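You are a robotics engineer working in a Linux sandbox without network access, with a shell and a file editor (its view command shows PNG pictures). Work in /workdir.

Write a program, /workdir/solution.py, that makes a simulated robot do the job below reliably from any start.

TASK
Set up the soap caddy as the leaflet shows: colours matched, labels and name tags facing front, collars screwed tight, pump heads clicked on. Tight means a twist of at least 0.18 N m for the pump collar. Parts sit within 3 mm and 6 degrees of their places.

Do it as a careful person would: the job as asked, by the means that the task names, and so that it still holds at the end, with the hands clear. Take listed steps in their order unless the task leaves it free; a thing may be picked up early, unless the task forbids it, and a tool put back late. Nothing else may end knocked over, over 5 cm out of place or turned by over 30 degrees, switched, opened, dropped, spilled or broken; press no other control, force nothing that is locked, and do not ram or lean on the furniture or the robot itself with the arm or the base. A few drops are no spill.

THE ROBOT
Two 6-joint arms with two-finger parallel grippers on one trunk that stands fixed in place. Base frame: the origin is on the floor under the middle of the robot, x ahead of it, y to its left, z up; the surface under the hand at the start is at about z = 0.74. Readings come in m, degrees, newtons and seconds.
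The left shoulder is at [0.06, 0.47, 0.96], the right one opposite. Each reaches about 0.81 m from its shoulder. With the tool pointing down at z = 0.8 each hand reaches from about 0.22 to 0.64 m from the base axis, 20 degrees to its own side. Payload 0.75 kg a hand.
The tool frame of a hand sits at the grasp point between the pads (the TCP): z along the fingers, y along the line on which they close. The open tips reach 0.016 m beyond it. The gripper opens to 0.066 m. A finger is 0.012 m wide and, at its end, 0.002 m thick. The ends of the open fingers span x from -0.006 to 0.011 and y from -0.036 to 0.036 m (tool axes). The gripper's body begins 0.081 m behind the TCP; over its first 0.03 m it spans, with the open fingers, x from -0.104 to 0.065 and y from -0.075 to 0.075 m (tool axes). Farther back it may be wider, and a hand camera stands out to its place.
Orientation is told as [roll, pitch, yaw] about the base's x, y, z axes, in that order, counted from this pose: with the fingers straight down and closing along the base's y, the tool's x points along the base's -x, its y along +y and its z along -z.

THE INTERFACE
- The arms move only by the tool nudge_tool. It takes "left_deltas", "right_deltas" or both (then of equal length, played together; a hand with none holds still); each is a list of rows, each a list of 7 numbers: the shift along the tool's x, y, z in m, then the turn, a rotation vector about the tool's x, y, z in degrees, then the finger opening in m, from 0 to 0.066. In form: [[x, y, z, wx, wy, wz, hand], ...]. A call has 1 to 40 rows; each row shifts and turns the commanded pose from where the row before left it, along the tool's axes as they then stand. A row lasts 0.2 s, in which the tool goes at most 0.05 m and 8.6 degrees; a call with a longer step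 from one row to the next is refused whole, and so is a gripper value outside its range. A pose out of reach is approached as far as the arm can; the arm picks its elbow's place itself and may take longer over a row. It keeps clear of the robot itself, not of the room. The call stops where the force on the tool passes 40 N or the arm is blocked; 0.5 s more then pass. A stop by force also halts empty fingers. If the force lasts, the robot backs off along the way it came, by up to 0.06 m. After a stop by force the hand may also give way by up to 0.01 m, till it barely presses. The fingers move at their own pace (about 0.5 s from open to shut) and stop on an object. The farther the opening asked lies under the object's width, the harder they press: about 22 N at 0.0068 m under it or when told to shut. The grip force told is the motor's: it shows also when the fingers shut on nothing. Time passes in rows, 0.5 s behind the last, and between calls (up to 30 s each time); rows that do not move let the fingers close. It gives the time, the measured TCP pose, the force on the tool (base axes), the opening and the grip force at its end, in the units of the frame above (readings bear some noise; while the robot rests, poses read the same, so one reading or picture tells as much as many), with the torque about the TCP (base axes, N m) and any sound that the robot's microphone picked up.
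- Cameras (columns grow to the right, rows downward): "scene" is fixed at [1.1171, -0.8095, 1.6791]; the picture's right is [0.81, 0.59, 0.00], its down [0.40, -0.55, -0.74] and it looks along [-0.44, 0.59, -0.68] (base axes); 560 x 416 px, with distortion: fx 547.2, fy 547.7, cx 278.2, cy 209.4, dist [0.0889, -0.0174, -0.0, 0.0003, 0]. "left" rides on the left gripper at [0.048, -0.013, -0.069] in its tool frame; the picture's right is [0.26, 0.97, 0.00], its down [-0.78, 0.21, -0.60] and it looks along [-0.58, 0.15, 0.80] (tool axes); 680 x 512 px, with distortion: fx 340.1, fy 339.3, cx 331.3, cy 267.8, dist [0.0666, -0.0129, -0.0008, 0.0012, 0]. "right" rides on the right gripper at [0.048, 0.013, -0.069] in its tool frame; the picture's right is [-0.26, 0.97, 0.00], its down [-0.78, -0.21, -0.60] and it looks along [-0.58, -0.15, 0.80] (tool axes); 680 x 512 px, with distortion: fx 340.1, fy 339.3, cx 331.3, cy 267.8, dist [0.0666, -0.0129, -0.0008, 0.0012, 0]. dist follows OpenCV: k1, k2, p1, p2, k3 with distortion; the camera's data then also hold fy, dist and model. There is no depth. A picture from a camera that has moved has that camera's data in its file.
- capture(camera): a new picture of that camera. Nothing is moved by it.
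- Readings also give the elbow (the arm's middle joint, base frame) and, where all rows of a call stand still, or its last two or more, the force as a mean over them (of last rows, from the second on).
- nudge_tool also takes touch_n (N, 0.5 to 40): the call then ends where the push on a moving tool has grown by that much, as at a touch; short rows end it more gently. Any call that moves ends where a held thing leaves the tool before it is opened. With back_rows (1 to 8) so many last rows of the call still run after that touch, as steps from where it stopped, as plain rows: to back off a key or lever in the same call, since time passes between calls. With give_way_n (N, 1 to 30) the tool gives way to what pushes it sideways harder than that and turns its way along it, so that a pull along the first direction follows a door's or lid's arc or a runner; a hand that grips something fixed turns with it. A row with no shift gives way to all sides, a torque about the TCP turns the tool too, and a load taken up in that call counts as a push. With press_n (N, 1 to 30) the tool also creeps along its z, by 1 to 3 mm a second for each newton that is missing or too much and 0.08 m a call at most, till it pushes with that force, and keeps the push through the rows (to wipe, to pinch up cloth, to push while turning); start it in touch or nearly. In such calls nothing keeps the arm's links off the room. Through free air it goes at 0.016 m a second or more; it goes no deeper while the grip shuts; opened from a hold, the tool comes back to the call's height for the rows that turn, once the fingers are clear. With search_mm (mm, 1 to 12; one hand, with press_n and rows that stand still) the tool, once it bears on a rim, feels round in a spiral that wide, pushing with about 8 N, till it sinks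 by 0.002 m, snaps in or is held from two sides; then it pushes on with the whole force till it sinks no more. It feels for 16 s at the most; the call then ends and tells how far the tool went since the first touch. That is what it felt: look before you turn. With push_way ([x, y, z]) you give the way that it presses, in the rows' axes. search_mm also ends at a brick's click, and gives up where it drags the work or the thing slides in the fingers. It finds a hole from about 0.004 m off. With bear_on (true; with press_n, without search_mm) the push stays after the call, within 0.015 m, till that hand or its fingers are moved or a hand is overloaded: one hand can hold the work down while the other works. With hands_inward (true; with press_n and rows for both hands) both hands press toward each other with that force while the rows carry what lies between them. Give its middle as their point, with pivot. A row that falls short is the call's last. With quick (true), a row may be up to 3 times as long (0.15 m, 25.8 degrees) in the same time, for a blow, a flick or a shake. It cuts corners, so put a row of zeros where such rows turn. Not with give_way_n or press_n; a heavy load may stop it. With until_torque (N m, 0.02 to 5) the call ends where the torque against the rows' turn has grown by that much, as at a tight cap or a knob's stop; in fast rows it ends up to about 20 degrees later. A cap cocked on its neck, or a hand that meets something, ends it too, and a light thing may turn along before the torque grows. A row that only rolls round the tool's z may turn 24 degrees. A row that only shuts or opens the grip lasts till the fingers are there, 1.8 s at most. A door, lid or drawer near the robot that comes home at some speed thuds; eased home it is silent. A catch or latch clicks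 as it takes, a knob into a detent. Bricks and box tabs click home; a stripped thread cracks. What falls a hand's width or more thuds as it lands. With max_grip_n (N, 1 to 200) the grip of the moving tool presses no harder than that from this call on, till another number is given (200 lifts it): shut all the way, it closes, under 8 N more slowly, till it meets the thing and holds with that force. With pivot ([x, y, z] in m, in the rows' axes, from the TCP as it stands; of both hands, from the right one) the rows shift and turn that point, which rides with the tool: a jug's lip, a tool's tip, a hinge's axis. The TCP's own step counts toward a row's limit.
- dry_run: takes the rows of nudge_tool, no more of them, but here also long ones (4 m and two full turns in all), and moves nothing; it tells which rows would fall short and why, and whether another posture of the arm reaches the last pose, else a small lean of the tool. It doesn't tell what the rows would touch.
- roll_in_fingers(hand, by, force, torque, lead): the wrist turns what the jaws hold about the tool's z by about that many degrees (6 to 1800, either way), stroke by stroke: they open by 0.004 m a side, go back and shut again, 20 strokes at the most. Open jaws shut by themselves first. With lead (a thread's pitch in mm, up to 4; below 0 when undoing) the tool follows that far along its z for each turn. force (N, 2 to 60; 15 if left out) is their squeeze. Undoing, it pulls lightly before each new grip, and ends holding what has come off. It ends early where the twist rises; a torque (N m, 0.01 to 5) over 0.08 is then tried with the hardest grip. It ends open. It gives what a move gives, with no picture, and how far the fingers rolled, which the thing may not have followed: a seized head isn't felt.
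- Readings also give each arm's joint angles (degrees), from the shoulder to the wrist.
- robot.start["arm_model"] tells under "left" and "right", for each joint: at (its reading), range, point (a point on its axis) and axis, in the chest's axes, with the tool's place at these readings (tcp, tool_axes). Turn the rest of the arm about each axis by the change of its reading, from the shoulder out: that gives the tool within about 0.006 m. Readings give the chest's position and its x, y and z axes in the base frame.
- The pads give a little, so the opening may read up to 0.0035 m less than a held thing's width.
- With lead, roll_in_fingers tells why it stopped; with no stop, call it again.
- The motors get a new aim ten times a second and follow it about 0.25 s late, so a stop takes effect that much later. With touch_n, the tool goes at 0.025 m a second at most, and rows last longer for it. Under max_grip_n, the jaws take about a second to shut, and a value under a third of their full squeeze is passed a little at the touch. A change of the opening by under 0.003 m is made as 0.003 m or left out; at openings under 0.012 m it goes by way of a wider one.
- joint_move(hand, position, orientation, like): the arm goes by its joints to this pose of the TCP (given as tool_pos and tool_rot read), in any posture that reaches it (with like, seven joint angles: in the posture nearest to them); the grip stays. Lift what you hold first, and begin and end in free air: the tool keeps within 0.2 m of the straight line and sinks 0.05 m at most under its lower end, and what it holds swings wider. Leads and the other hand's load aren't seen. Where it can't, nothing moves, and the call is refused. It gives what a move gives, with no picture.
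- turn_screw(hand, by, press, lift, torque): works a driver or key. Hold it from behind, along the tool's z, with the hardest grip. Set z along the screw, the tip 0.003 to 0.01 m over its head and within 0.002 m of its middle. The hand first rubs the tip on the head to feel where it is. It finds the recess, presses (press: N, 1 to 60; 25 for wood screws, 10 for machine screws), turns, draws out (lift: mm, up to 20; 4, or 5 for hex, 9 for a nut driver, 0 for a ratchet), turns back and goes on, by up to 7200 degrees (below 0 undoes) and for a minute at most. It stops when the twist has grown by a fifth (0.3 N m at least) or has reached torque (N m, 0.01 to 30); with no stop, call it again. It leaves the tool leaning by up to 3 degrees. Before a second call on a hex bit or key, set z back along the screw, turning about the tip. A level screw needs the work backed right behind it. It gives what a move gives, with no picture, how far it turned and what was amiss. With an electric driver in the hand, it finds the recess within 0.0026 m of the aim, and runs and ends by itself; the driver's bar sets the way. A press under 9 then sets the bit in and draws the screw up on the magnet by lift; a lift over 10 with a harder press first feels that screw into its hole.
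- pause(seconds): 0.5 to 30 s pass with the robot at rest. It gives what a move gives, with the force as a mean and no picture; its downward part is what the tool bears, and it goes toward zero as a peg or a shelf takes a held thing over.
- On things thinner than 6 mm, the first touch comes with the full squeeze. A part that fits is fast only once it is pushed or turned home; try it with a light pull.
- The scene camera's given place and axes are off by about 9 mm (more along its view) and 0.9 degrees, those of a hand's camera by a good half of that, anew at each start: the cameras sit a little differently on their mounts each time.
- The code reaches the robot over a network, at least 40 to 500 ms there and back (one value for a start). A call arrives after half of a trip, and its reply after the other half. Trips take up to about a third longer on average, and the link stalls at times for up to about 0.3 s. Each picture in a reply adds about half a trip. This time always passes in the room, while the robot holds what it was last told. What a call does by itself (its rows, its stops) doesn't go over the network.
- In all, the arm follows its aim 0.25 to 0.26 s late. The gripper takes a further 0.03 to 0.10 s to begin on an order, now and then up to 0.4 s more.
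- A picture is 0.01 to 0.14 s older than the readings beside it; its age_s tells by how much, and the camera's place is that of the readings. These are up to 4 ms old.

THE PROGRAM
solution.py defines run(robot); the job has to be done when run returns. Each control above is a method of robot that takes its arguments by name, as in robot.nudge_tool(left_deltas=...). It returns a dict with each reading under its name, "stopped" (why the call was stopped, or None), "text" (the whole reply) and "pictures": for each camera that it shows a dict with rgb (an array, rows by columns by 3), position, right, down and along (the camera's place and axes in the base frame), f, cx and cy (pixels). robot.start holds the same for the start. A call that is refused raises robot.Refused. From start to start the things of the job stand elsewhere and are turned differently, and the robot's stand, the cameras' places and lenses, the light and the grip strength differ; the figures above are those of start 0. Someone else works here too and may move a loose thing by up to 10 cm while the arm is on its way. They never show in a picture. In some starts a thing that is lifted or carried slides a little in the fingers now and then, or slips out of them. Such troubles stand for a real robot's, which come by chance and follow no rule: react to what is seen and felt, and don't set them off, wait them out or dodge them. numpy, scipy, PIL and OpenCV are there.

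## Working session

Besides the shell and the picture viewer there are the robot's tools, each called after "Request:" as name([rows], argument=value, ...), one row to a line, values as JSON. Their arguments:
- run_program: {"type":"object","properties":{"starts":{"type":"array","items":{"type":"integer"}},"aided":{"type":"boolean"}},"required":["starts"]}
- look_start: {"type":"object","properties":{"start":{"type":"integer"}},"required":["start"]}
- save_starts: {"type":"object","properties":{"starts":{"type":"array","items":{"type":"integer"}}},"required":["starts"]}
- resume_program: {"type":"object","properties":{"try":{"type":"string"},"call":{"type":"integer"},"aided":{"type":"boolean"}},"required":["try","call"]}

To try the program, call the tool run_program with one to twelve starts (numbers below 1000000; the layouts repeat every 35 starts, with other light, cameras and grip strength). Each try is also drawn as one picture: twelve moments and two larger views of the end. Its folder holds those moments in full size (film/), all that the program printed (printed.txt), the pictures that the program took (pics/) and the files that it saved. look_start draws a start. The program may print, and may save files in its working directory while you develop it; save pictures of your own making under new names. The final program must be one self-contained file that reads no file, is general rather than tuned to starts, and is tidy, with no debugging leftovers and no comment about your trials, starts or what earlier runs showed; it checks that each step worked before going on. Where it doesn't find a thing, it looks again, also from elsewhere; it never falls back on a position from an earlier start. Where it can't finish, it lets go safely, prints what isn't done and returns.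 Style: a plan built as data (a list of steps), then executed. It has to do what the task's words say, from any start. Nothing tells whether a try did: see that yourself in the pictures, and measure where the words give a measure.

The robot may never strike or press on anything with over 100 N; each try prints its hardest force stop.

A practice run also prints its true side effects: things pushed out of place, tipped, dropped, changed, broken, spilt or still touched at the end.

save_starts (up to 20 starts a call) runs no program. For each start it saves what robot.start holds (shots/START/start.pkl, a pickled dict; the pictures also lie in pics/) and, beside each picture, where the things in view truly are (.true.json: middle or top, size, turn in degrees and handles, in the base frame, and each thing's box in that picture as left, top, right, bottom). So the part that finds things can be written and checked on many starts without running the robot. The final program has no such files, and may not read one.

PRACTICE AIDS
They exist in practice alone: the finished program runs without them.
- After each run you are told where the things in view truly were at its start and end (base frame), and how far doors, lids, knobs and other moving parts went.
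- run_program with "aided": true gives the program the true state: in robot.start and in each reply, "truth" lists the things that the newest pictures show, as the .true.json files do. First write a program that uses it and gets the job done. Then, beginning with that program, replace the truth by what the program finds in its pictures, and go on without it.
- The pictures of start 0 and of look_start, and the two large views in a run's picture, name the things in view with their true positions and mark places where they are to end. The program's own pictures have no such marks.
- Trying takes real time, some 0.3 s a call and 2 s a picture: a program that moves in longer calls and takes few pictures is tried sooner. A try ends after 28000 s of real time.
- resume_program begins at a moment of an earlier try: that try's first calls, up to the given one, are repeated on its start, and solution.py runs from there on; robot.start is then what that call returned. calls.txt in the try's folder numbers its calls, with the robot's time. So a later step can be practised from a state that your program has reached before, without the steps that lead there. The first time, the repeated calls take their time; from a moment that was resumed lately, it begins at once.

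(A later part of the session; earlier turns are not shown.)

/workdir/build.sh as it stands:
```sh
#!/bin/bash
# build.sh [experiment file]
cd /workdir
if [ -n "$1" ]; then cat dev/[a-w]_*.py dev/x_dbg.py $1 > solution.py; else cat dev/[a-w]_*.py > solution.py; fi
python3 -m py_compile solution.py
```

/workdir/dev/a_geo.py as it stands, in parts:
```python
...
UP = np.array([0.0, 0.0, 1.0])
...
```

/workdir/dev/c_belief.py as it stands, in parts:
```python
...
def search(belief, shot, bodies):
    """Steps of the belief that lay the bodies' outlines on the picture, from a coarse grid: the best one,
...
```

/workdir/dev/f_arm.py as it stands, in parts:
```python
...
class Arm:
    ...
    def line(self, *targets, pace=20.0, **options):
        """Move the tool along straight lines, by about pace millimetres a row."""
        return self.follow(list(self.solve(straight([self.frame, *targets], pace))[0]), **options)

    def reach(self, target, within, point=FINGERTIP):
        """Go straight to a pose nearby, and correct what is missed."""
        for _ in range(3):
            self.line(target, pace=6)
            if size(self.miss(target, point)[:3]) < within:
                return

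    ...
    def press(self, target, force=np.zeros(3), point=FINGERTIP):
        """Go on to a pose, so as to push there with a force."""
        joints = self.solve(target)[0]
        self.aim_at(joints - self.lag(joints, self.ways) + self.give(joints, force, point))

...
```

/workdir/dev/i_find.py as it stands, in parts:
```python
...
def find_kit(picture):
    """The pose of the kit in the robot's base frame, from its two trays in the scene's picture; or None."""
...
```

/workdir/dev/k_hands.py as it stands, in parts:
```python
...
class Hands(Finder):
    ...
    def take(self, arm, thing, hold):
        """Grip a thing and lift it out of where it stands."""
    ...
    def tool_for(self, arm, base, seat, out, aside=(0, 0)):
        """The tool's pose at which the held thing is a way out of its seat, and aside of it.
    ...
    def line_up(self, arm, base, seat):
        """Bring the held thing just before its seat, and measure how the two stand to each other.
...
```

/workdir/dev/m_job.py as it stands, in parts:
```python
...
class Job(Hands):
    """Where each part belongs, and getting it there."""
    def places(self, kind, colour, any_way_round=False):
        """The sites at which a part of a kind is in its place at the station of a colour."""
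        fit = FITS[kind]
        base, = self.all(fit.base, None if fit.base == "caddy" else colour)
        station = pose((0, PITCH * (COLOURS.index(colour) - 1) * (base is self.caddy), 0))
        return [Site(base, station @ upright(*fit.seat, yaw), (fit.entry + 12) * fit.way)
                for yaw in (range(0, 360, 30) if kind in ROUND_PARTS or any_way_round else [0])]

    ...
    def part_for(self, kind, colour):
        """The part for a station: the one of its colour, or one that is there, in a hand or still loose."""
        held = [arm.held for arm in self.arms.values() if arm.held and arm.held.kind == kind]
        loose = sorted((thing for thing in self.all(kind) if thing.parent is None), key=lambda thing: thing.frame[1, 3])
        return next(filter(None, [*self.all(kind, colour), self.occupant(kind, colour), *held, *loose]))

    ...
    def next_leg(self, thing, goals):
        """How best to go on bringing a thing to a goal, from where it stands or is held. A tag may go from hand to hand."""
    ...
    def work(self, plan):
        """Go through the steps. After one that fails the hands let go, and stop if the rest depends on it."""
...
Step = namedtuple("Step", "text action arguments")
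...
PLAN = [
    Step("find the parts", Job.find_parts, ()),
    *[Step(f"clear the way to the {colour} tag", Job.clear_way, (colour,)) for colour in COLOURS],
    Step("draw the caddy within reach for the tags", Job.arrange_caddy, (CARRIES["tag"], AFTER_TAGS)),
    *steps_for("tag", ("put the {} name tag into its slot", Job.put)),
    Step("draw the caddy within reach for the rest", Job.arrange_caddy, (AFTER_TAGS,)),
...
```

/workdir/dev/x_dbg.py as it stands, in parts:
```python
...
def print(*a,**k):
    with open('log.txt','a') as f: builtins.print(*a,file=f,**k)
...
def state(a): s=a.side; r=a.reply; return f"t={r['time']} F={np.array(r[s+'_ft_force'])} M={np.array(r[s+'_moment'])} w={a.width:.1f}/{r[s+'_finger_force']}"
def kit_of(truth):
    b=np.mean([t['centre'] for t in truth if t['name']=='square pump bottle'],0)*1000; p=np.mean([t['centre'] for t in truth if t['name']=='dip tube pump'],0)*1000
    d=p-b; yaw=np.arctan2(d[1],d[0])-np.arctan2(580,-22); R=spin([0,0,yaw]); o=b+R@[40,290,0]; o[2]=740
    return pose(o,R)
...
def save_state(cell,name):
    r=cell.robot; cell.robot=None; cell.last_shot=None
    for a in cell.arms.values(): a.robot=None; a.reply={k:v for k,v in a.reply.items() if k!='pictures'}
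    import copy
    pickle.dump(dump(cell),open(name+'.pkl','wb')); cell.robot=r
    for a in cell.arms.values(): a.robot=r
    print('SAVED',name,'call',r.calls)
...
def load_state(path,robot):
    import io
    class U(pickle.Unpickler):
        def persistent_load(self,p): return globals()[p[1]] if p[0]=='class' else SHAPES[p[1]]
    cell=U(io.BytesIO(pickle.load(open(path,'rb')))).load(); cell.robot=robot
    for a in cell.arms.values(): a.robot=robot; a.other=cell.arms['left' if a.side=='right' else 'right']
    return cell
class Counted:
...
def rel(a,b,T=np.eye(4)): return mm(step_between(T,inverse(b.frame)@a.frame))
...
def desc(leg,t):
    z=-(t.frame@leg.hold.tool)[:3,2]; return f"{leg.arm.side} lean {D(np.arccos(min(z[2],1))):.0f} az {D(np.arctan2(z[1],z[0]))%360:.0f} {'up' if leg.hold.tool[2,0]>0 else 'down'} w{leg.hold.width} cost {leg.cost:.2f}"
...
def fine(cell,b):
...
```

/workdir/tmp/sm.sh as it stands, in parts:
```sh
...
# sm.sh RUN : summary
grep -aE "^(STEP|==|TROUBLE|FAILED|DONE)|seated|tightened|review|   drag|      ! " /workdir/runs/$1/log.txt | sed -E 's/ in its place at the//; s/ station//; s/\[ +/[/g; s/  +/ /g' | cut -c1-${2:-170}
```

```bash
cd /workdir; cat > exp/mini.py <<'E'
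def setup(robot):
    robot=Counted(robot)
    if RESUME:
        robot.calls=RESUME[1]; cell=load_state(RESUME[0],robot); robot.truth=robot.start.get('truth',[]); return cell
    cell=Job(robot,find_kit(robot.start['pictures']['scene'])); cell.K=kit_of(robot.start['truth']); robot.truth=robot.start.get('truth',[])
    c='teal'; car=[(k,c) for k in('bottle','pump','collar','clip','head')]
    cell.work([PLAN[0],Step('caddy',Job.arrange_caddy,(car,))]+[Step(k,Job.fasten if k=='collar' else Job.put,(k,c)) for k,c in car[:4]]+[Step('check',Job.check,('clip',c))])
    head=cell.part_for('head',c); site=cell.places('head',c)[0]; leg=cell.next_leg(head,[site]); print('==',desc(leg,head),leg.site is site)
    cell.take(leg.arm,head,leg.hold); cell.watchers=cell.line_up(leg.arm,site.base,site.seat); save_state(cell,'h'); return cell
def clip_x(cell,b):
    import re
    s=fine(cell,b); m=re.search(r'c\((-?[\d.]+),',s); return (float(m[1]) if m else None),s
def push_back(cell,arm,b,seat):
    T=lambda out,x: cell.tool_for(arm,b,seat,out,(x,0))
    arm.line(T(19,0),T(19,48),T(-9,48),pace=10); arm.reach(T(-9,42),1,arm.held.local[:3,3]); arm.line(T(-9,36.3),pace=1.5); arm.line(T(-9,48),T(19,48),T(19,0),pace=10)
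    print('   pushed back',fine(cell,b))
E
cat > exp/e63.py <<'E'
RESUME=None
E
cat exp/mini.py >> exp/e63.py; cat >> exp/e63.py <<'E'
def run(robot):
    cell=setup(robot); site=cell.places('head','teal')[0]; b,seat=site.base,site.seat
    arm=next(a for a in cell.arms.values() if a.held); head=arm.held; P=head.local[:3,3]; x0=clip_x(cell,b)[0]
    for r in (0,1.2,2,2.8):
      for d in ((1,0),(-1,0),(0,1),(0,-1))[:4 if r else 1]:
        for pace in (0.8,4):
            a=r*np.array(d); T=lambda out,a=a: cell.tool_for(arm,b,seat,out,a)
            arm.reach(T(16.6),0.7,P); r0=rel(head,b,seat)[:3]; f0=fine(cell,b)
            arm.line(T(9.6),pace=pace,free=False); r1=rel(head,b,seat)[:3]; x1,f1=clip_x(cell,b); s1=state(arm)
            arm.press(T(7.5),-2*UP,P); r2=rel(head,b,seat)[:3]; x2,f2=clip_x(cell,b)
            arm.line(T(r2[2],(0,0)),pace=1,free=False); arm.line(T(18,(0,0)),pace=2,free=False); x3,f3=clip_x(cell,b)
            print('TRIAL',a,pace,r0,r1,r2,'clip',x0,x1,x2,x3); print('     ',f0,'|',f1,'|',f2,s1)
            if x3 is None: return
            x0=x3
            if x3>1.9: push_back(cell,arm,b,seat); x0=clip_x(cell,b)[0]
            if x0 is None: return
E
./build.sh exp/e63.py
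```

```text
(no output)
```

Request:
run_program(starts=[175,179,180,183,185,206], aided=true)

```text
start 175: the program ran to its end; ended at 591 s after 328 calls; force stops 0; side effects: sc head0 is still touched; picture: runs/063_start175/film.png
truly, at the start (base frame, m): square pump bottle middle [0.48, -0.305, 0.803], turned 98.0 degrees; name tag middle [0.575, -0.22, 0.762], turned 90.0 degrees; dip tube pump middle [0.458, 0.203, 0.819], turned 90.0 degrees; lock clip middle [0.657, -0.39, 0.75], turned 90.0 degrees; square pump bottle middle [0.48, -0.22, 0.803], turned 84.0 degrees; name tag middle [0.575, -0.39, 0.762], turned 90.0 degrees; dip tube pump middle [0.458, 0.275, 0.819], turned 90.0 degrees; lock clip middle [0.657, -0.305, 0.75], turned 90.0 degrees; square pump bottle middle [0.48, -0.39, 0.803], turned 94.0 degrees; name tag middle [0.575, -0.305, 0.762], turned 90.0 degrees; dip tube pump middle [0.458, 0.347, 0.819], turned 90.0 degrees; lock clip middle [0.657, -0.22, 0.75], turned 90.0 degrees; pump collar middle [0.555, 0.19, 0.752], turned 90.0 degrees; press-on pump head middle [0.648, 0.194, 0.754], turned 105.0 degrees; pump collar middle [0.555, 0.275, 0.752], turned 90.0 degrees; press-on pump head middle [0.631, 0.281, 0.754], turned 82.0 degrees
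truly, at the end (base frame, m): square pump bottle middle [0.493, -0.054, 0.808], turned 90.0 degrees; name tag middle [0.575, -0.22, 0.762], turned 90.0 degrees; dip tube pump middle [0.492, -0.054, 0.828], turned 3.0 degrees; lock clip middle [0.53, -0.033, 0.78], turned -24.0 degrees; square pump bottle middle [0.48, -0.22, 0.803], turned 84.0 degrees; name tag middle [0.575, -0.39, 0.762], turned 90.0 degrees; dip tube pump middle [0.457, 0.276, 0.819], turned 90.0 degrees; lock clip middle [0.657, -0.305, 0.75], turned 90.0 degrees; square pump bottle middle [0.48, -0.39, 0.803], turned 94.0 degrees; name tag middle [0.575, -0.305, 0.762], turned 90.0 degrees; dip tube pump middle [0.457, 0.348, 0.819], turned 90.0 degrees; lock clip middle [0.657, -0.22, 0.75], turned 90.0 degrees; pump collar middle [0.492, -0.054, 0.864], turned -43.0 degrees; press-on pump head middle [0.494, -0.041, 0.898], turned 88.0 degrees; pump collar middle [0.554, 0.276, 0.752], turned 90.0 degrees; press-on pump head middle [0.63, 0.281, 0.754], turned 82.0 degrees

start 179: the program ran to its end; ended at 752 s after 517 calls; force stops 0; side effects: sc head0 is still touched; picture: runs/063_start179/film.png
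truly, at the start (base frame, m): square pump bottle middle [0.439, -0.16, 0.803], turned 99.0 degrees; name tag middle [0.532, -0.073, 0.762], turned 91.0 degrees; dip tube pump middle [0.407, 0.348, 0.819], turned 91.0 degrees; lock clip middle [0.618, -0.241, 0.75], turned 91.0 degrees; square pump bottle middle [0.437, -0.075, 0.803], turned 85.0 degrees; name tag middle [0.536, -0.243, 0.762], turned 91.0 degrees; dip tube pump middle [0.406, 0.42, 0.819], turned 91.0 degrees; lock clip middle [0.616, -0.156, 0.75], turned 91.0 degrees; square pump bottle middle [0.44, -0.245, 0.803], turned 95.0 degrees; name tag middle [0.534, -0.158, 0.762], turned 91.0 degrees; dip tube pump middle [0.404, 0.492, 0.819], turned 91.0 degrees; lock clip middle [0.614, -0.071, 0.75], turned 91.0 degrees; pump collar middle [0.504, 0.337, 0.752], turned 91.0 degrees; press-on pump head middle [0.597, 0.342, 0.754], turned 106.0 degrees; pump collar middle [0.519, 0.409, 0.752], turned -110.0 degrees; press-on pump head middle [0.596, 0.421, 0.754], turned 81.0 degrees
truly, at the end (base frame, m): square pump bottle middle [0.446, 0.034, 0.816], turned 94.0 degrees; name tag middle [0.532, -0.073, 0.762], turned 91.0 degrees; dip tube pump middle [0.446, 0.035, 0.836], turned 155.0 degrees; lock clip middle [0.454, 0.035, 0.887], turned 93.0 degrees; square pump bottle middle [0.437, -0.075, 0.803], turned 85.0 degrees; name tag middle [0.536, -0.243, 0.762], turned 91.0 degrees; dip tube pump middle [0.406, 0.42, 0.819], turned 91.0 degrees; lock clip middle [0.616, -0.156, 0.75], turned 91.0 degrees; square pump bottle middle [0.44, -0.245, 0.803], turned 95.0 degrees; name tag middle [0.534, -0.158, 0.762], turned 91.0 degrees; dip tube pump middle [0.404, 0.492, 0.819],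 turned 91.0 degrees; lock clip middle [0.614, -0.071, 0.75], turned 91.0 degrees; pump collar middle [0.447, 0.034, 0.873], turned 19.0 degrees; press-on pump head middle [0.46, 0.035, 0.911], turned 92.0 degrees; pump collar middle [0.519, 0.409, 0.752], turned -110.0 degrees; press-on pump head middle [0.596, 0.421, 0.754], turned 81.0 degrees

start 180: the program ran to its end; ended at 880 s after 538 calls; force stops 0; side effects: sc head0 is still touched; picture: runs/063_start180/film.png
truly, at the start (base frame, m): square pump bottle middle [0.434, -0.351, 0.803], turned 99.0 degrees; name tag middle [0.528, -0.265, 0.762], turned 91.0 degrees; dip tube pump middle [0.405, 0.156, 0.819], turned 91.0 degrees; lock clip middle [0.612, -0.434, 0.75], turned 91.0 degrees; square pump bottle middle [0.433, -0.266, 0.803], turned 85.0 degrees; name tag middle [0.53, -0.435, 0.762], turned 91.0 degrees; dip tube pump middle [0.404, 0.228, 0.819], turned 91.0 degrees; lock clip middle [0.611, -0.349, 0.75], turned 91.0 degrees; square pump bottle middle [0.435, -0.436, 0.803], turned 95.0 degrees; name tag middle [0.529, -0.35, 0.762], turned 91.0 degrees; dip tube pump middle [0.403, 0.3, 0.819], turned 91.0 degrees; lock clip middle [0.61, -0.264, 0.75], turned 91.0 degrees; pump collar middle [0.502, 0.145, 0.752], turned 91.0 degrees; press-on pump head middle [0.596, 0.149, 0.754], turned 106.0 degrees; pump collar middle [0.501, 0.23, 0.752], turned 91.0 degrees; press-on pump head middle [0.595, 0.228, 0.754], turned 81.0 degrees
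truly, at the end (base frame, m): square pump bottle middle [0.439, -0.106, 0.82], turned 88.0 degrees; name tag middle [0.528, -0.265, 0.762], turned 91.0 degrees; dip tube pump middle [0.439, -0.106, 0.84], turned 135.0 degrees; lock clip middle [0.445, -0.105, 0.891], turned 90.0 degrees; square pump bottle middle [0.433, -0.266, 0.803], turned 85.0 degrees; name tag middle [0.53, -0.435, 0.762], turned 91.0 degrees; dip tube pump middle [0.405, 0.227, 0.819], turned 91.0 degrees; lock clip middle [0.611, -0.349, 0.75], turned 91.0 degrees; square pump bottle middle [0.435, -0.436, 0.803], turned 95.0 degrees; name tag middle [0.529, -0.35, 0.762], turned 91.0 degrees; dip tube pump middle [0.404, 0.299, 0.819], turned 91.0 degrees; lock clip middle [0.61, -0.264, 0.75], turned 91.0 degrees; pump collar middle [0.439, -0.105, 0.877], turned -44.0 degrees; press-on pump head middle [0.453, -0.106, 0.915], turned 86.0 degrees; pump collar middle [0.502, 0.229, 0.752], turned 91.0 degrees; press-on pump head middle [0.595, 0.228, 0.754], turned 81.0 degrees

start 183: the program crashed; ended at 603 s after 267 calls; force stops 0; side effects: none; picture: runs/063_start183/film.png
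truly, at the start (base frame, m): square pump bottle middle [0.531, -0.251, 0.803], turned 98.0 degrees; name tag middle [0.626, -0.165, 0.762], turned 90.0 degrees; dip tube pump middle [0.505, 0.257, 0.819], turned 90.0 degrees; lock clip middle [0.709, -0.334, 0.75], turned 90.0 degrees; square pump bottle middle [0.531, -0.166, 0.803], turned 84.0 degrees; name tag middle [0.627, -0.335, 0.762], turned 90.0 degrees; dip tube pump middle [0.505, 0.329, 0.819], turned 90.0 degrees; lock clip middle [0.709, -0.249, 0.75], turned 90.0 degrees; square pump bottle middle [0.532, -0.336, 0.803], turned 94.0 degrees; name tag middle [0.627, -0.25, 0.762], turned 90.0 degrees; dip tube pump middle [0.504, 0.401, 0.819], turned 90.0 degrees; lock clip middle [0.708, -0.164, 0.75], turned 90.0 degrees; pump collar middle [0.603, 0.245, 0.752], turned 90.0 degrees; press-on pump head middle [0.696, 0.249, 0.754], turned 105.0 degrees; pump collar middle [0.62, 0.35, 0.752], turned 63.0 degrees; press-on pump head middle [0.695, 0.328, 0.754], turned 80.0 degrees
truly, at the end (base frame, m): square pump bottle middle [0.519, -0.03, 0.807], turned 91.0 degrees; name tag middle [0.626, -0.165, 0.762], turned 90.0 degrees; dip tube pump middle [0.519, -0.03, 0.827], turned 150.0 degrees; lock clip middle [0.526, -0.03, 0.878], turned 92.0 degrees; square pump bottle middle [0.531, -0.166, 0.803], turned 84.0 degrees; name tag middle [0.627, -0.335, 0.762], turned 90.0 degrees; dip tube pump middle [0.505, 0.329, 0.819], turned 90.0 degrees; lock clip middle [0.709, -0.249, 0.75], turned 90.0 degrees; square pump bottle middle [0.532, -0.336, 0.803], turned 94.0 degrees; name tag middle [0.627, -0.25, 0.762], turned 90.0 degrees; dip tube pump middle [0.504, 0.401, 0.819], turned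 90.0 degrees; lock clip middle [0.708, -0.164, 0.75], turned 90.0 degrees; pump collar middle [0.519, -0.031, 0.864], turned -41.0 degrees; press-on pump head middle [0.616, 0.309, 0.754], turned 158.0 degrees; pump collar middle [0.62, 0.35, 0.752], turned 63.0 degrees; press-on pump head middle [0.695, 0.328, 0.754], turned 80.0 degrees
Traceback (most recent call last):
  File "solution.py", line 2527, in run
    cell=setup(robot); site=cell.places('head','teal')[0]; b,seat=site.base,site.seat
  File "solution.py", line 2518, in setup
    cell.take(leg.arm,head,leg.hold); cell.watchers=cell.line_up(leg.arm,site.base,site.seat); save_state(cell,'h'); return cell
    ~~~~~~~~~^^^^^^^^^^^^^^^^^^^^^^^
  File "solution.py", line 1782, in take
    self.grasp(arm, thing, hold, HOVER * UP)
    ~~~~~~~~~~^^^^^^^^^^^^^^^^^^^^^^^^^^^^^^
  File "solution.py", line 1763, in grasp
    self.sighted(arm, thing)
    ~~~~~~~~~~~~^^^^^^^^^^^^
  File "solution.py", line 1757, in sighted
    raise Trouble(f"the {thing} is not where it was")
<run_path>.Trouble: the head is not where it was

start 185: the program ran to its end; ended at 850 s after 521 calls; force stops 0; side effects: sc head0 is still touched; picture: runs/063_start185/film.png
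truly, at the start (base frame, m): square pump bottle middle [0.432, -0.209, 0.803], turned 98.0 degrees; name tag middle [0.527, -0.123, 0.762], turned 90.0 degrees; dip tube pump middle [0.408, 0.299, 0.819], turned 90.0 degrees; lock clip middle [0.609, -0.293, 0.75], turned 90.0 degrees; square pump bottle middle [0.431, -0.124, 0.803], turned 84.0 degrees; name tag middle [0.527, -0.293, 0.762], turned 90.0 degrees; dip tube pump middle [0.408, 0.371, 0.819], turned 90.0 degrees; lock clip middle [0.609, -0.208, 0.75], turned 90.0 degrees; square pump bottle middle [0.432, -0.294, 0.803], turned 94.0 degrees; name tag middle [0.527, -0.208, 0.762], turned 90.0 degrees; dip tube pump middle [0.407, 0.443, 0.819], turned 90.0 degrees; lock clip middle [0.609, -0.123, 0.75], turned 90.0 degrees; pump collar middle [0.505, 0.287, 0.752], turned 90.0 degrees; press-on pump head middle [0.598, 0.29, 0.754], turned 105.0 degrees; pump collar middle [0.505, 0.372, 0.752], turned 90.0 degrees; press-on pump head middle [0.598, 0.37, 0.754], turned 80.0 degrees
truly, at the end (base frame, m): square pump bottle middle [0.428, -0.004, 0.817], turned 91.0 degrees; name tag middle [0.527, -0.123, 0.762], turned 90.0 degrees; dip tube pump middle [0.428, -0.004, 0.837], turned 150.0 degrees; lock clip middle [0.435, -0.004, 0.888], turned 91.0 degrees; square pump bottle middle [0.431, -0.124, 0.803], turned 84.0 degrees; name tag middle [0.527, -0.293, 0.762], turned 90.0 degrees; dip tube pump middle [0.407, 0.372, 0.819], turned 90.0 degrees; lock clip middle [0.609, -0.208, 0.75], turned 90.0 degrees; square pump bottle middle [0.432, -0.294, 0.803], turned 94.0 degrees; name tag middle [0.527, -0.208, 0.762], turned 90.0 degrees; dip tube pump middle [0.407, 0.444, 0.819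], turned 90.0 degrees; lock clip middle [0.609, -0.123, 0.75], turned 90.0 degrees; pump collar middle [0.428, -0.004, 0.874], turned 76.0 degrees; press-on pump head middle [0.442, -0.003, 0.912], turned 90.0 degrees; pump collar middle [0.504, 0.372, 0.752], turned 90.0 degrees; press-on pump head middle [0.597, 0.37, 0.754], turned 80.0 degrees

start 206: the program ran to its end; ended at 886 s after 528 calls; force stops 0; side effects: sc head0 is still touched; picture: runs/063_start206/film.png
truly, at the start (base frame, m): square pump bottle middle [0.541, -0.264, 0.803], turned 100.0 degrees; name tag middle [0.633, -0.176, 0.762], turned 92.0 degrees; dip tube pump middle [0.502, 0.243, 0.819], turned 92.0 degrees; lock clip middle [0.721, -0.343, 0.75], turned 92.0 degrees; square pump bottle middle [0.538, -0.179, 0.803], turned 86.0 degrees; name tag middle [0.639, -0.346, 0.762], turned 92.0 degrees; dip tube pump middle [0.5, 0.315, 0.819], turned 92.0 degrees; lock clip middle [0.718, -0.258, 0.75], turned 92.0 degrees; square pump bottle middle [0.544, -0.349, 0.803], turned 96.0 degrees; name tag middle [0.636, -0.261, 0.762], turned 92.0 degrees; dip tube pump middle [0.498, 0.387, 0.819], turned 92.0 degrees; lock clip middle [0.715, -0.174, 0.75], turned 92.0 degrees; pump collar middle [0.6, 0.233, 0.752], turned 92.0 degrees; press-on pump head middle [0.693, 0.24, 0.754], turned 107.0 degrees; pump collar middle [0.602, 0.338, 0.752], turned -97.0 degrees; press-on pump head middle [0.69, 0.319, 0.754], turned 82.0 degrees
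truly, at the end (base frame, m): square pump bottle middle [0.528, -0.029, 0.807], turned 94.0 degrees; name tag middle [0.633, -0.176, 0.762], turned 92.0 degrees; dip tube pump middle [0.527, -0.03, 0.827], turned 4.0 degrees; lock clip middle [0.578, -0.039, 0.78], turned 100.0 degrees; square pump bottle middle [0.538, -0.179, 0.803], turned 86.0 degrees; name tag middle [0.639, -0.346, 0.762], turned 92.0 degrees; dip tube pump middle [0.498, 0.315, 0.819], turned 91.0 degrees; lock clip middle [0.718, -0.258, 0.75], turned 92.0 degrees; square pump bottle middle [0.544, -0.349, 0.803], turned 96.0 degrees; name tag middle [0.636, -0.261, 0.762], turned 92.0 degrees; dip tube pump middle [0.496, 0.387, 0.819], turned 91.0 degrees; lock clip middle [0.715, -0.174, 0.75], turned 92.0 degrees; pump collar middle [0.528, -0.029, 0.864], turned -38.0 degrees; press-on pump head middle [0.539, -0.028, 0.913], turned 93.0 degrees; pump collar middle [0.6, 0.338, 0.752], turned -97.0 degrees; press-on pump head middle [0.688, 0.318, 0.754], turned 81.0 degrees
```

```bash
cd /workdir; for s in 175 179 180 185 206; do echo "## $s"; grep -a "^== .*lean" runs/063_start$s/log.txt | tail -1; grep -aE "^TRIAL|pushed|snap" runs/063_start$s/log.txt | sed -E 's/\[ +/[/g; s/  +/ /g; s/TRIAL //' | cut -c1-130; done
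```

```text
## 175
== left lean 36 az 150 down w23.6 cost 1.10 True
[0 0] 0.8 [0.19 -1.55 17.48] [0.79 -0.92 10.96] [0.74 -0.83 9.4 ] clip 0.3 1.3 1.3 0.3
[0 0] 4 [0.41 -0.13 17.26] [0.57 -0.46 11.51] [0.67 -0.5 9.52] clip 0.3 1.3 1.3 0.3
[1.2 0. ] 0.8 [0.93 -0.27 16.71] [1.31 -0.44 11.16] [0.91 -0.22 7.36] clip 0.3 3.3 2.3 2.3
 pushed back FINE B(-28.0,-39.0 t1) h(-13.3,17.5,132 y-2 t2)
## 179
== left lean 18 az 150 down w23.6 cost 0.19 True
[0 0] 0.8 [-0.34 0.07 16.86] [1.07 0.06 11.58] [1.2 -0.77 9.6 ] clip 0.3 0.3 1.3 0.3
[0 0] 4 [0.37 0.5 15.86] [1.94 -0.91 11.27] [1.14 -1.48 7.75] clip 0.3 1.3 1.3 1.3
[1.2 0. ] 0.8 [2.16 -0.79 15.93] [1.74 0.11 9.18] [1.29 -0.33 7.66] clip 1.3 1.3 0.3 1.3
[1.2 0. ] 4 [1.08 -0.85 16.02] [0.13 -0.2 8.25] [0.34 -0.98 6.88] clip 1.3 1.3 1.3 -0.7
[-1.2 0. ] 0.8 [-0.99 0.1 18.16] [-0.79 0.55 8.39] [-0.37 -0.3 6.73] clip -0.7 0.3 0.3 0.3
[-1.2 0. ] 4 [-1.68 0.4 16.84] [-1.12 -0.63 8.14] [-0.5 -0.55 7.42] clip 0.3 -0.7 0.3 0.3
[0. 1.2] 0.8 [0.17 1.07 17.17] [-0.17 1.77 7.99] [-0.03 -0.4 6.84] clip 0.3 0.3 0.3 -0.7
[0. 1.2] 4 [-0.01 1.02 16.06] [1.03 1.6 8.33] [-0.17 -0.35 7.15] clip -0.7 0.3 0.3 1.3
[0. -1.2] 0.8 [-0.49 -1.28 17.15] [-0.25 0.06 7.78] [0.36 -0.34 7.61] clip 1.3 0.3 0.3 -0.7
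[0. -1.2] 4 [-0.3 -1.58 18.12] [1.01 -3.14 12.51] [0.2 -2.2 8.04] clip -0.7 0.3 1.3 0.3
[2 0] 0.8 [1.98 -0.4 17.16] [3.58 -1.9 12.73] [4.13 -0.87 8.47] clip 0.3 2.3 2.3 0.3
[2 0] 4 [2.62 -0.74 15.99] [3.37 -1.73 10.89] [2.56 -0.69 8.14] clip 0.3 2.3 2.3 0.3
[-2 0] 0.8 [-4.14 1.3 15.02] [-1.86 -0.19 8.41] [0.37 -0.69 6.86] clip 0.3 -0.7 0.3 0.3
[-2 0] 4 [-2.51 0.95 14.52] [-1.66 -0.53 9.88] [-0.35 0.01 7.38] clip 0.3 -0.7 0.3 0.3
[0 2] 0.8 [0.61 -1.01 18.84] [-0.98 0.7 8.26] [-0.55 0.23 7.98] clip 0.3 0.3 0.3 0.3
[0 2] 4 [1.34 1.99 16.99] [0.11 2.08 9.64] [-0.51 1.87 8.33] clip 0.3 0.3 0.3 0.3
[0 -2] 0.8 [-0.52 -1.16 16.42] [0.54 -1.54 9.51] [0.52 -1.76 7.12] clip 0.3 0.3 0.3 0.3
[0 -2] 4 [0.43 -1.48 16.48] [-1.27 -1.91 8.09] [-0.72 -1.85 7.59] clip 0.3 -0.7 0.3 0.3
[2.8 0. ] 0.8 [2.69 0.3 15.45] [2.19 0.56 7.99] [2.99 -0.47 7.41] clip 0.3 1.3 2.3 1.3
[2.8 0. ] 4 [5.79 -2.49 17.94] [4.02 -0.94 11.2 ] [3.39 -0.89 10.28] clip 1.3 2.3 1.3 0.3
[-2.8 0. ] 0.8 [-2.74 -0.44 17.93] [-2.46 -0.87 9.23] [-0.09 -0.03 7.64] clip 0.3 -1.7 0.3 1.3
[-2.8 0. ] 4 [-2.35 -0.67 16.25] [-2.42 0.41 8.03] [-1.89 0. 7.76] clip 1.3 -1.7 -0.7 0.3
[0. 2.8] 0.8 [-0.45 3.36 16.42] [-0.21 3.85 8.38] [-0.43 0.72 6.84] clip 0.3 0.4 0.3 0.3
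[0. 2.8] 4 [-0.24 2.93 14.84] [0.11 3.25 9.62] [-0.14 1.71 7.16] clip 0.3 0.3 0.3 0.3
[0. -2.8] 0.8 [0.43 -2.42 16.37] [-1.56 -1.58 10.28] [-0.14 -1.64 7.4 ] clip 0.3 -0.7 1.3 0.3
[0. -2.8] 4 [-0.45 -2.07 16.74] [0. -2.2 10.41] [0.26 -3.47 7.43] clip 0.3 1.3 0.3 1.3
## 180
== left lean 42 az 166 down w23.6 cost 1.51 True
[0 0] 0.8 [1.19 1.84 15.53] [2.9 0.18 13.23] [1.64 -0.4 9.67] clip 0.3 0.3 2.3 1.3
[0 0] 4 [0.28 -0.53 18.2 ] [1.22 -0.83 12.57] [0.72 -0.63 9.58] clip 1.3 1.3 1.3 1.3
[1.2 0. ] 0.8 [1.55 0.04 16.88] [0.35 -0.84 10.63] [0.31 -1.16 9.33] clip 1.3 1.3 1.3 1.3
[1.2 0. ] 4 [2.16 0.92 14.63] [1.81 -0.37 12.59] [0.22 -0.83 9.25] clip 1.3 1.3 2.3 2.3
 pushed back FINE B(-32.6,-45.1) c(0.3,1.0,124 y2) h(-2.3,1.0,156 y-2 t1)
[-1.2 0. ] 0.8 [-0.01 0.33 18.98] [-0.64 -1.2 11.04] [-0.16 -0.38 8.65] clip 0.3 -0.7 0.3 0.3
[-1.2 0. ] 4 [-2.6 -0.99 17.99] [-0.76 0.76 10.65] [0.23 1.32 8.87] clip 0.3 -0.7 0.3 0.3
[0. 1.2] 0.8 [0.2 1.55 16.7 ] [0.63 0.49 10.6 ] [0.36 -0.31 9.1 ] clip 0.3 1.3 1.3 1.3
[0. 1.2] 4 [0.01 1.18 16.87] [0.48 0.69 10.73] [0.36 0.36 9.24] clip 1.3 1.3 0.3 0.3
[0. -1.2] 0.8 [-0.02 -3.1 19.04] [0.74 -2.79 9.24] [1.22 -1.77 8.69] clip 0.3 0.3 0.3 -0.7
[0. -1.2] 4 [0.68 -1.3 13.94] [-0.04 -0.25 11.07] [-0.64 -0.09 10.22] clip -0.7 0.3 -0.7 0.3
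[2 0] 0.8 [2.28 -0.96 18.9 ] [0.25 -1.26 9.56] [0.3 -1.15 8.05] clip 0.3 0.3 0.3 0.3
[2 0] 4 [2.07 0.8 14.13] [2.28 2.38 7.59] [0.88 0.36 6.89] clip 0.3 0.3 -0.7 -0.7
[-2 0] 0.8 [-1.59 0.84 15.89] [-2.94 0.59 7.84] [-2.35 -0.13 7.27] clip -0.7 -2.7 -1.7 0.3
[-2 0] 4 [-2.66 -0.51 17.11] [-3.15 0.06 8.44] [-1.71 0.27 7.38] clip 0.3 -1.7 -1.7 -0.7
[0 2] 0.8 [0.24 2.95 17.09] [-0.74 4.22 7.77] [-0.27 2.33 7.31] clip -0.7 -0.7 0.3 -0.7
[0 2] 4 [0.07 1.72 16.29] [-0.28 2.86 8.33] [-0.13 1.59 7.16] clip -0.7 0.3 0.3 0.3
[0 -2] 0.8 [0.16 -2.91 17.28] [0.33 -0.17 7.08] [0.89 -1.45 6.11] clip 0.3 -0.7 -0.7 -0.7
[0 -2] 4 [-0.55 -1.21 15.58] [0.06 -1.49 11.75] [-0.46 -1.05 6.47] clip -0.7 -0.7 -0.7 -0.7
[2.8 0. ] 0.8 [2.84 -0.25 16.85] [1.93 0.26 9.09] [1.07 -0.58 7. ] clip -0.7 1.3 0.3 -0.7
[2.8 0. ] 4 [2.42 0.07 17.04] [2.95 0.14 7.57] [1.24 -0.84 6.72] clip -0.7 0.3 -0.7 -0.7
[-2.8 0. ] 0.8 [-2.34 0.42 16.71] [-2.56 0.77 8.39] [-1.84 0.92 7.09] clip -0.7 -1.7 -1.7 -0.7
[-2.8 0. ] 4 [-2.4 -1.03 16.83] [-2.75 0.72 7.49] [-2.33 1.08 7.38] clip -0.7 -2.7 -1.7 -0.7
[0. 2.8] 0.8 [-0.42 2.66 15.95] [-1.54 2.48 9.97] [-1.7 1.78 7.55] clip -0.7 -1.7 -0.7 -1.7
[0. 2.8] 4 [-0.08 2.46 13.24] [-0.29 3.06 11.02] [-0.38 2.63 7.6 ] clip -1.7 0.3 -0.7 -0.7
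[0. -2.8] 0.8 [-0.6 -2.43 14.21] [0.96 -1.47 11.2 ] [1. 0.57 7.69] clip -0.7 0.3 0.3 0.3
[0. -2.8] 4 [0. -2.21 16.63] [0.18 -1.68 7.73] [0.57 -1.73 6.64] clip 0.3 0.3 -0.7 -0.7
## 185
== left lean 18 az 150 down w23.6 cost 0.19 True
[0 0] 0.8 [-0.44 -0.29 16.68] [-0.1 -1.1 11.48] [-0.13 -0.72 8.98] clip -0.7 0.3 0.3 0.3
[0 0] 4 [-0.55 1.29 13.71] [-0.05 -1.24 7.82] [0. -1.3 7.62] clip 0.3 0.3 0.3 0.3
[1.2 0. ] 0.8 [1.66 -0.57 17.86] [1.53 -1.31 8.16] [0.85 -1.83 7.15] clip 0.3 0.3 0.3 -0.7
[1.2 0. ] 4 [0.88 0.28 16.3 ] [1.83 0.32 8.26] [1.38 -0.61 7.17] clip -0.7 1.3 0.3 0.3
[-1.2 0. ] 0.8 [-1.73 0.56 16.61] [-1.22 0.83 8.17] [-0.29 -0.66 7.5 ] clip 0.3 -0.7 0.3 0.3
[-1.2 0. ] 4 [0.06 0.4 16.49] [-1.18 -1.21 10.99] [-1.39 -0.46 7.88] clip 0.3 -0.7 -0.7 0.3
[0. 1.2] 0.8 [0.13 0.61 15.21] [-0.66 1.74 8.59] [-0.56 1.29 8.08] clip 0.3 -0.7 -0.7 -0.7
[0. 1.2] 4 [0.07 1.24 17.22] [-0.7 0.62 8.37] [-0.79 -0.49 7.28] clip -0.7 -0.7 -0.7 1.3
[0. -1.2] 0.8 [-0.21 -1.12 15.61] [-0.75 -1.55 9.57] [-0.21 -1.4 6.95] clip 1.3 -0.7 0.3 0.3
[0. -1.2] 4 [0.23 -1.56 16.7 ] [-0.19 -2.63 11.59] [-0.42 -1.66 7.48] clip 0.3 0.3 0.3 0.3
[2 0] 0.8 [2.14 -0.23 16.21] [2.1 -1.61 7.27] [1.66 -1.26 6.47] clip 0.3 1.3 0.3 0.3
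[2 0] 4 [2.25 -0.66 17.22] [0.05 -0.7 7.18] [-0.41 -0.59 6.78] clip 0.3 0.3 -0.7 -0.7
[-2 0] 0.8 [-2.29 0.35 14.19] [-2.48 1.2 8.07] [-0.12 0.12 6.69] clip -0.7 -0.7 0.3 0.3
[-2 0] 4 [-2.19 -0.23 16.49] [-1.77 -0.2 7.4 ] [-0.15 -0.93 5.91] clip 0.3 -1.7 0.3 -0.7
[0 2] 0.8 [-1.85 5.4 14.4 ] [-0.87 2.7 7.39] [0.24 0.7 7.19] clip -0.7 -0.7 0.3 -0.7
[0 2] 4 [0.37 1.58 16.51] [1.24 1.27 7.9 ] [0.19 -0.18 6.43] clip -0.7 1.3 0.3 0.3
[0 -2] 0.8 [2.75 -2.46 19.61] [-0.63 -1.96 7.79] [-0.19 -2.02 6.68] clip 0.3 -0.7 0.3 -0.7
[0 -2] 4 [-1.05 -2.63 16.49] [-0.04 -0.57 7.36] [0.43 -1.07 6.47] clip -0.7 0.3 -0.7 0.3
[2.8 0. ] 0.8 [2.9 -0.31 16.12] [0.03 0.39 6.87] [0.24 -0.11 6.78] clip 0.3 0.3 0.3 0.3
[2.8 0. ] 4 [1.42 1.51 16. ] [2.23 0.39 7.88] [2.85 -0.67 7.29] clip 0.3 1.3 1.3 1.3
[-2.8 0. ] 0.8 [-2.43 0.25 16.8 ] [-2.01 0.1 10.5 ] [-1.65 0.72 7.59] clip 1.3 -0.7 -0.7 0.3
[-2.8 0. ] 4 [-1.53 -0.58 17.42] [-2.21 -0.75 10.4 ] [-2.71 0.2 8.08] clip 0.3 -0.7 -0.7 1.3
[0. 2.8] 0.8 [0.48 2.33 16.6 ] [0.87 2.91 9.59] [-0.12 1.64 7.39] clip 1.3 1.3 0.3 0.3
[0. 2.8] 4 [-0.84 2.75 15.82] [-0.58 2.5 8.81] [-0.75 2.52 7.78] clip 0.3 -0.7 -0.7 0.3
[0. -2.8] 0.8 [-0.47 -2.74 16.29] [-0.83 -3.24 10.17] [0.21 -3.37 7.96] clip 0.3 -0.7 0.3 -0.7
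[0. -2.8] 4 [0.71 -4.19 17.08] [0.06 -3.19 9.98] [-0.28 -2.72 7.87] clip -0.7 0.3 0.3 0.3
## 206
== left lean 36 az 150 down w23.6 cost 1.04 True
[0 0] 0.8 [-0.71 0.54 16.43] [-0.18 0.32 11.24] [0.22 -1.17 9.76] clip 0.3 1.3 1.3 1.3
[0 0] 4 [0.45 0.6 15.93] [0.2 0.27 11.86] [-0.19 -0.53 9.87] clip 1.3 0.3 0.3 0.3
[1.2 0. ] 0.8 [2.15 -0.39 15.46] [1.61 -0.62 12.33] [-0.2 -1.26 9.24] clip 0.3 1.3 1.3 2.3
 pushed back FINE B(-48.3,-54.6) c(-0.4,0.7,124 y-18) h(-2.3,0.6,159 y-1 t1)
[1.2 0. ] 4 [1.45 -0.15 17.08] [0.39 -2.03 10.54] [-0.02 -1.99 7.33] clip -0.4 1.4 0.4 0.4
[-1.2 0. ] 0.8 [-1.14 0.3 15.87] [-1.71 0.76 8.49] [-1.05 -0.95 7.56] clip 0.4 0.5 0.4 0.5
[-1.2 0. ] 4 [-1.56 0.17 16.52] [-1.82 0.22 8.11] [-1.71 0.11 7.91] clip 0.5 0.4 0.4 1.5
[0. 1.2] 0.8 [0.27 1.92 20.25] [-0.89 1.03 9.12] [-1.12 0.07 8.12] clip 1.5 0.5 0.5 1.4
[0. 1.2] 4 [-0.86 1.47 15.54] [0.31 1.64 9.81] [-0.51 -0.38 7.21] clip 1.4 0.5 0.4 1.5
[0. -1.2] 0.8 [-0.93 -1.5 15.48] [1.02 -0.05 7.92] [1.28 -2.11 6.73] clip 1.5 1.4 0.4 1.4
[0. -1.2] 4 [0.58 0.21 16.79] [-0.81 -1.22 7.21] [-0.82 -1.74 7.12] clip 1.4 1.4 1.4 1.4
[2 0] 0.8 [2.41 1.26 16.61] [2.58 0.3 11.05] [0.18 -1.78 7.77] clip 1.4 1.4 1.4 1.4
[2 0] 4 [2.32 -0.13 17.58] [1.79 0.32 11.25] [-0.02 -1.91 7.74] clip 1.4 2.4 0.4 0.4
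[-2 0] 0.8 [-1.73 -0.72 16.87] [-2.19 0.56 8.29] [-2.09 0.53 8.19] clip 0.4 -0.6 -0.6 0.4
[-2 0] 4 [-2.49 0.16 16.96] [-1.67 -0.07 11.33] [-1.15 -0.88 7.2 ] clip 0.4 0.4 0.4 0.4
[0 2] 0.8 [0.14 1.74 16.05] [-0.23 0.78 12.02] [-1.07 -1.11 7.32] clip 0.4 0.4 0.4 0.4
[0 2] 4 [0.04 1.1 17.35] [-1.11 2.24 10.99] [-1.24 1.77 10.58] clip 0.4 1.4 0.5 1.4
[0 -2] 0.8 [0.16 -2.2 16.65] [1. -3.07 10.13] [0.7 -3.33 9.13] clip 1.4 0.4 0.4 0.4
[0 -2] 4 [0.38 -2.12 17.28] [-0.3 -1.54 9.65] [0.06 -1.93 9.56] clip 0.4 1.4 1.4 1.4
[2.8 0. ] 0.8 [3.29 -0.96 21.81] [2.21 -2.74 10.36] [2.28 -2.79 9.96] clip 1.4 2.4 2.4 1.4
[2.8 0. ] 4 [3.61 -1.33 14.73] [1.47 0.35 12.17] [1.46 0.47 10.84] clip 1.4 2.4 1.4 2.4
 pushed back FINE B(-45.3,-54.7) h(-2.3,0.4,155 y-1 t3)
```

```bash
cd /workdir; ls runs/062_start183 | grep -v "^o[0-9]\|^s[0-9]"; sed -n 1186,1204p runs/062_start183/calls.txt | cut -c1-420; echo; sed -n 1212,1230p runs/062_start206/calls.txt | cut -c1-420
```

```text
calls.txt
film
film.png
log.txt
looks.pkl
pics
printed.txt
solution.py
1186 2415.3 s nudge_tool
1187 2415.7 s capture
1188 2416.1 s capture
1189 2419.2 s nudge_tool
1190 2419.6 s capture
1191 2420.7 s capture
1192 2422.8 s nudge_tool
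1193 2424.2 s nudge_tool
1194 2425.6 s nudge_tool
1195 2427.4 s nudge_tool
1196 2428.5 s joint_move
1197 2429.5 s joint_move
1198 2429.8 s capture
1199 2430.9 s joint_move
1200 2431.2 s capture
1201 2432.4 s joint_move
1202 2432.7 s capture
1203 2433.1 s capture
1204 2435.7 s capture

1212 2386.2 s capture
1213 2388.1 s nudge_tool
1214 2389.2 s nudge_tool
1215 2390.3 s nudge_tool
1216 2391.9 s nudge_tool
1217 2392.8 s joint_move
1218 2393.8 s joint_move
1219 2394.0 s capture
1220 2395.1 s joint_move
1221 2395.3 s capture
1222 2396.3 s joint_move
1223 2396.6 s capture
1224 2397.6 s joint_move
1225 2397.8 s capture
1226 2399.0 s joint_move
1227 2399.2 s capture
1228 2400.3 s joint_move
1229 2400.5 s capture
1230 2401.5 s nudge_tool
```

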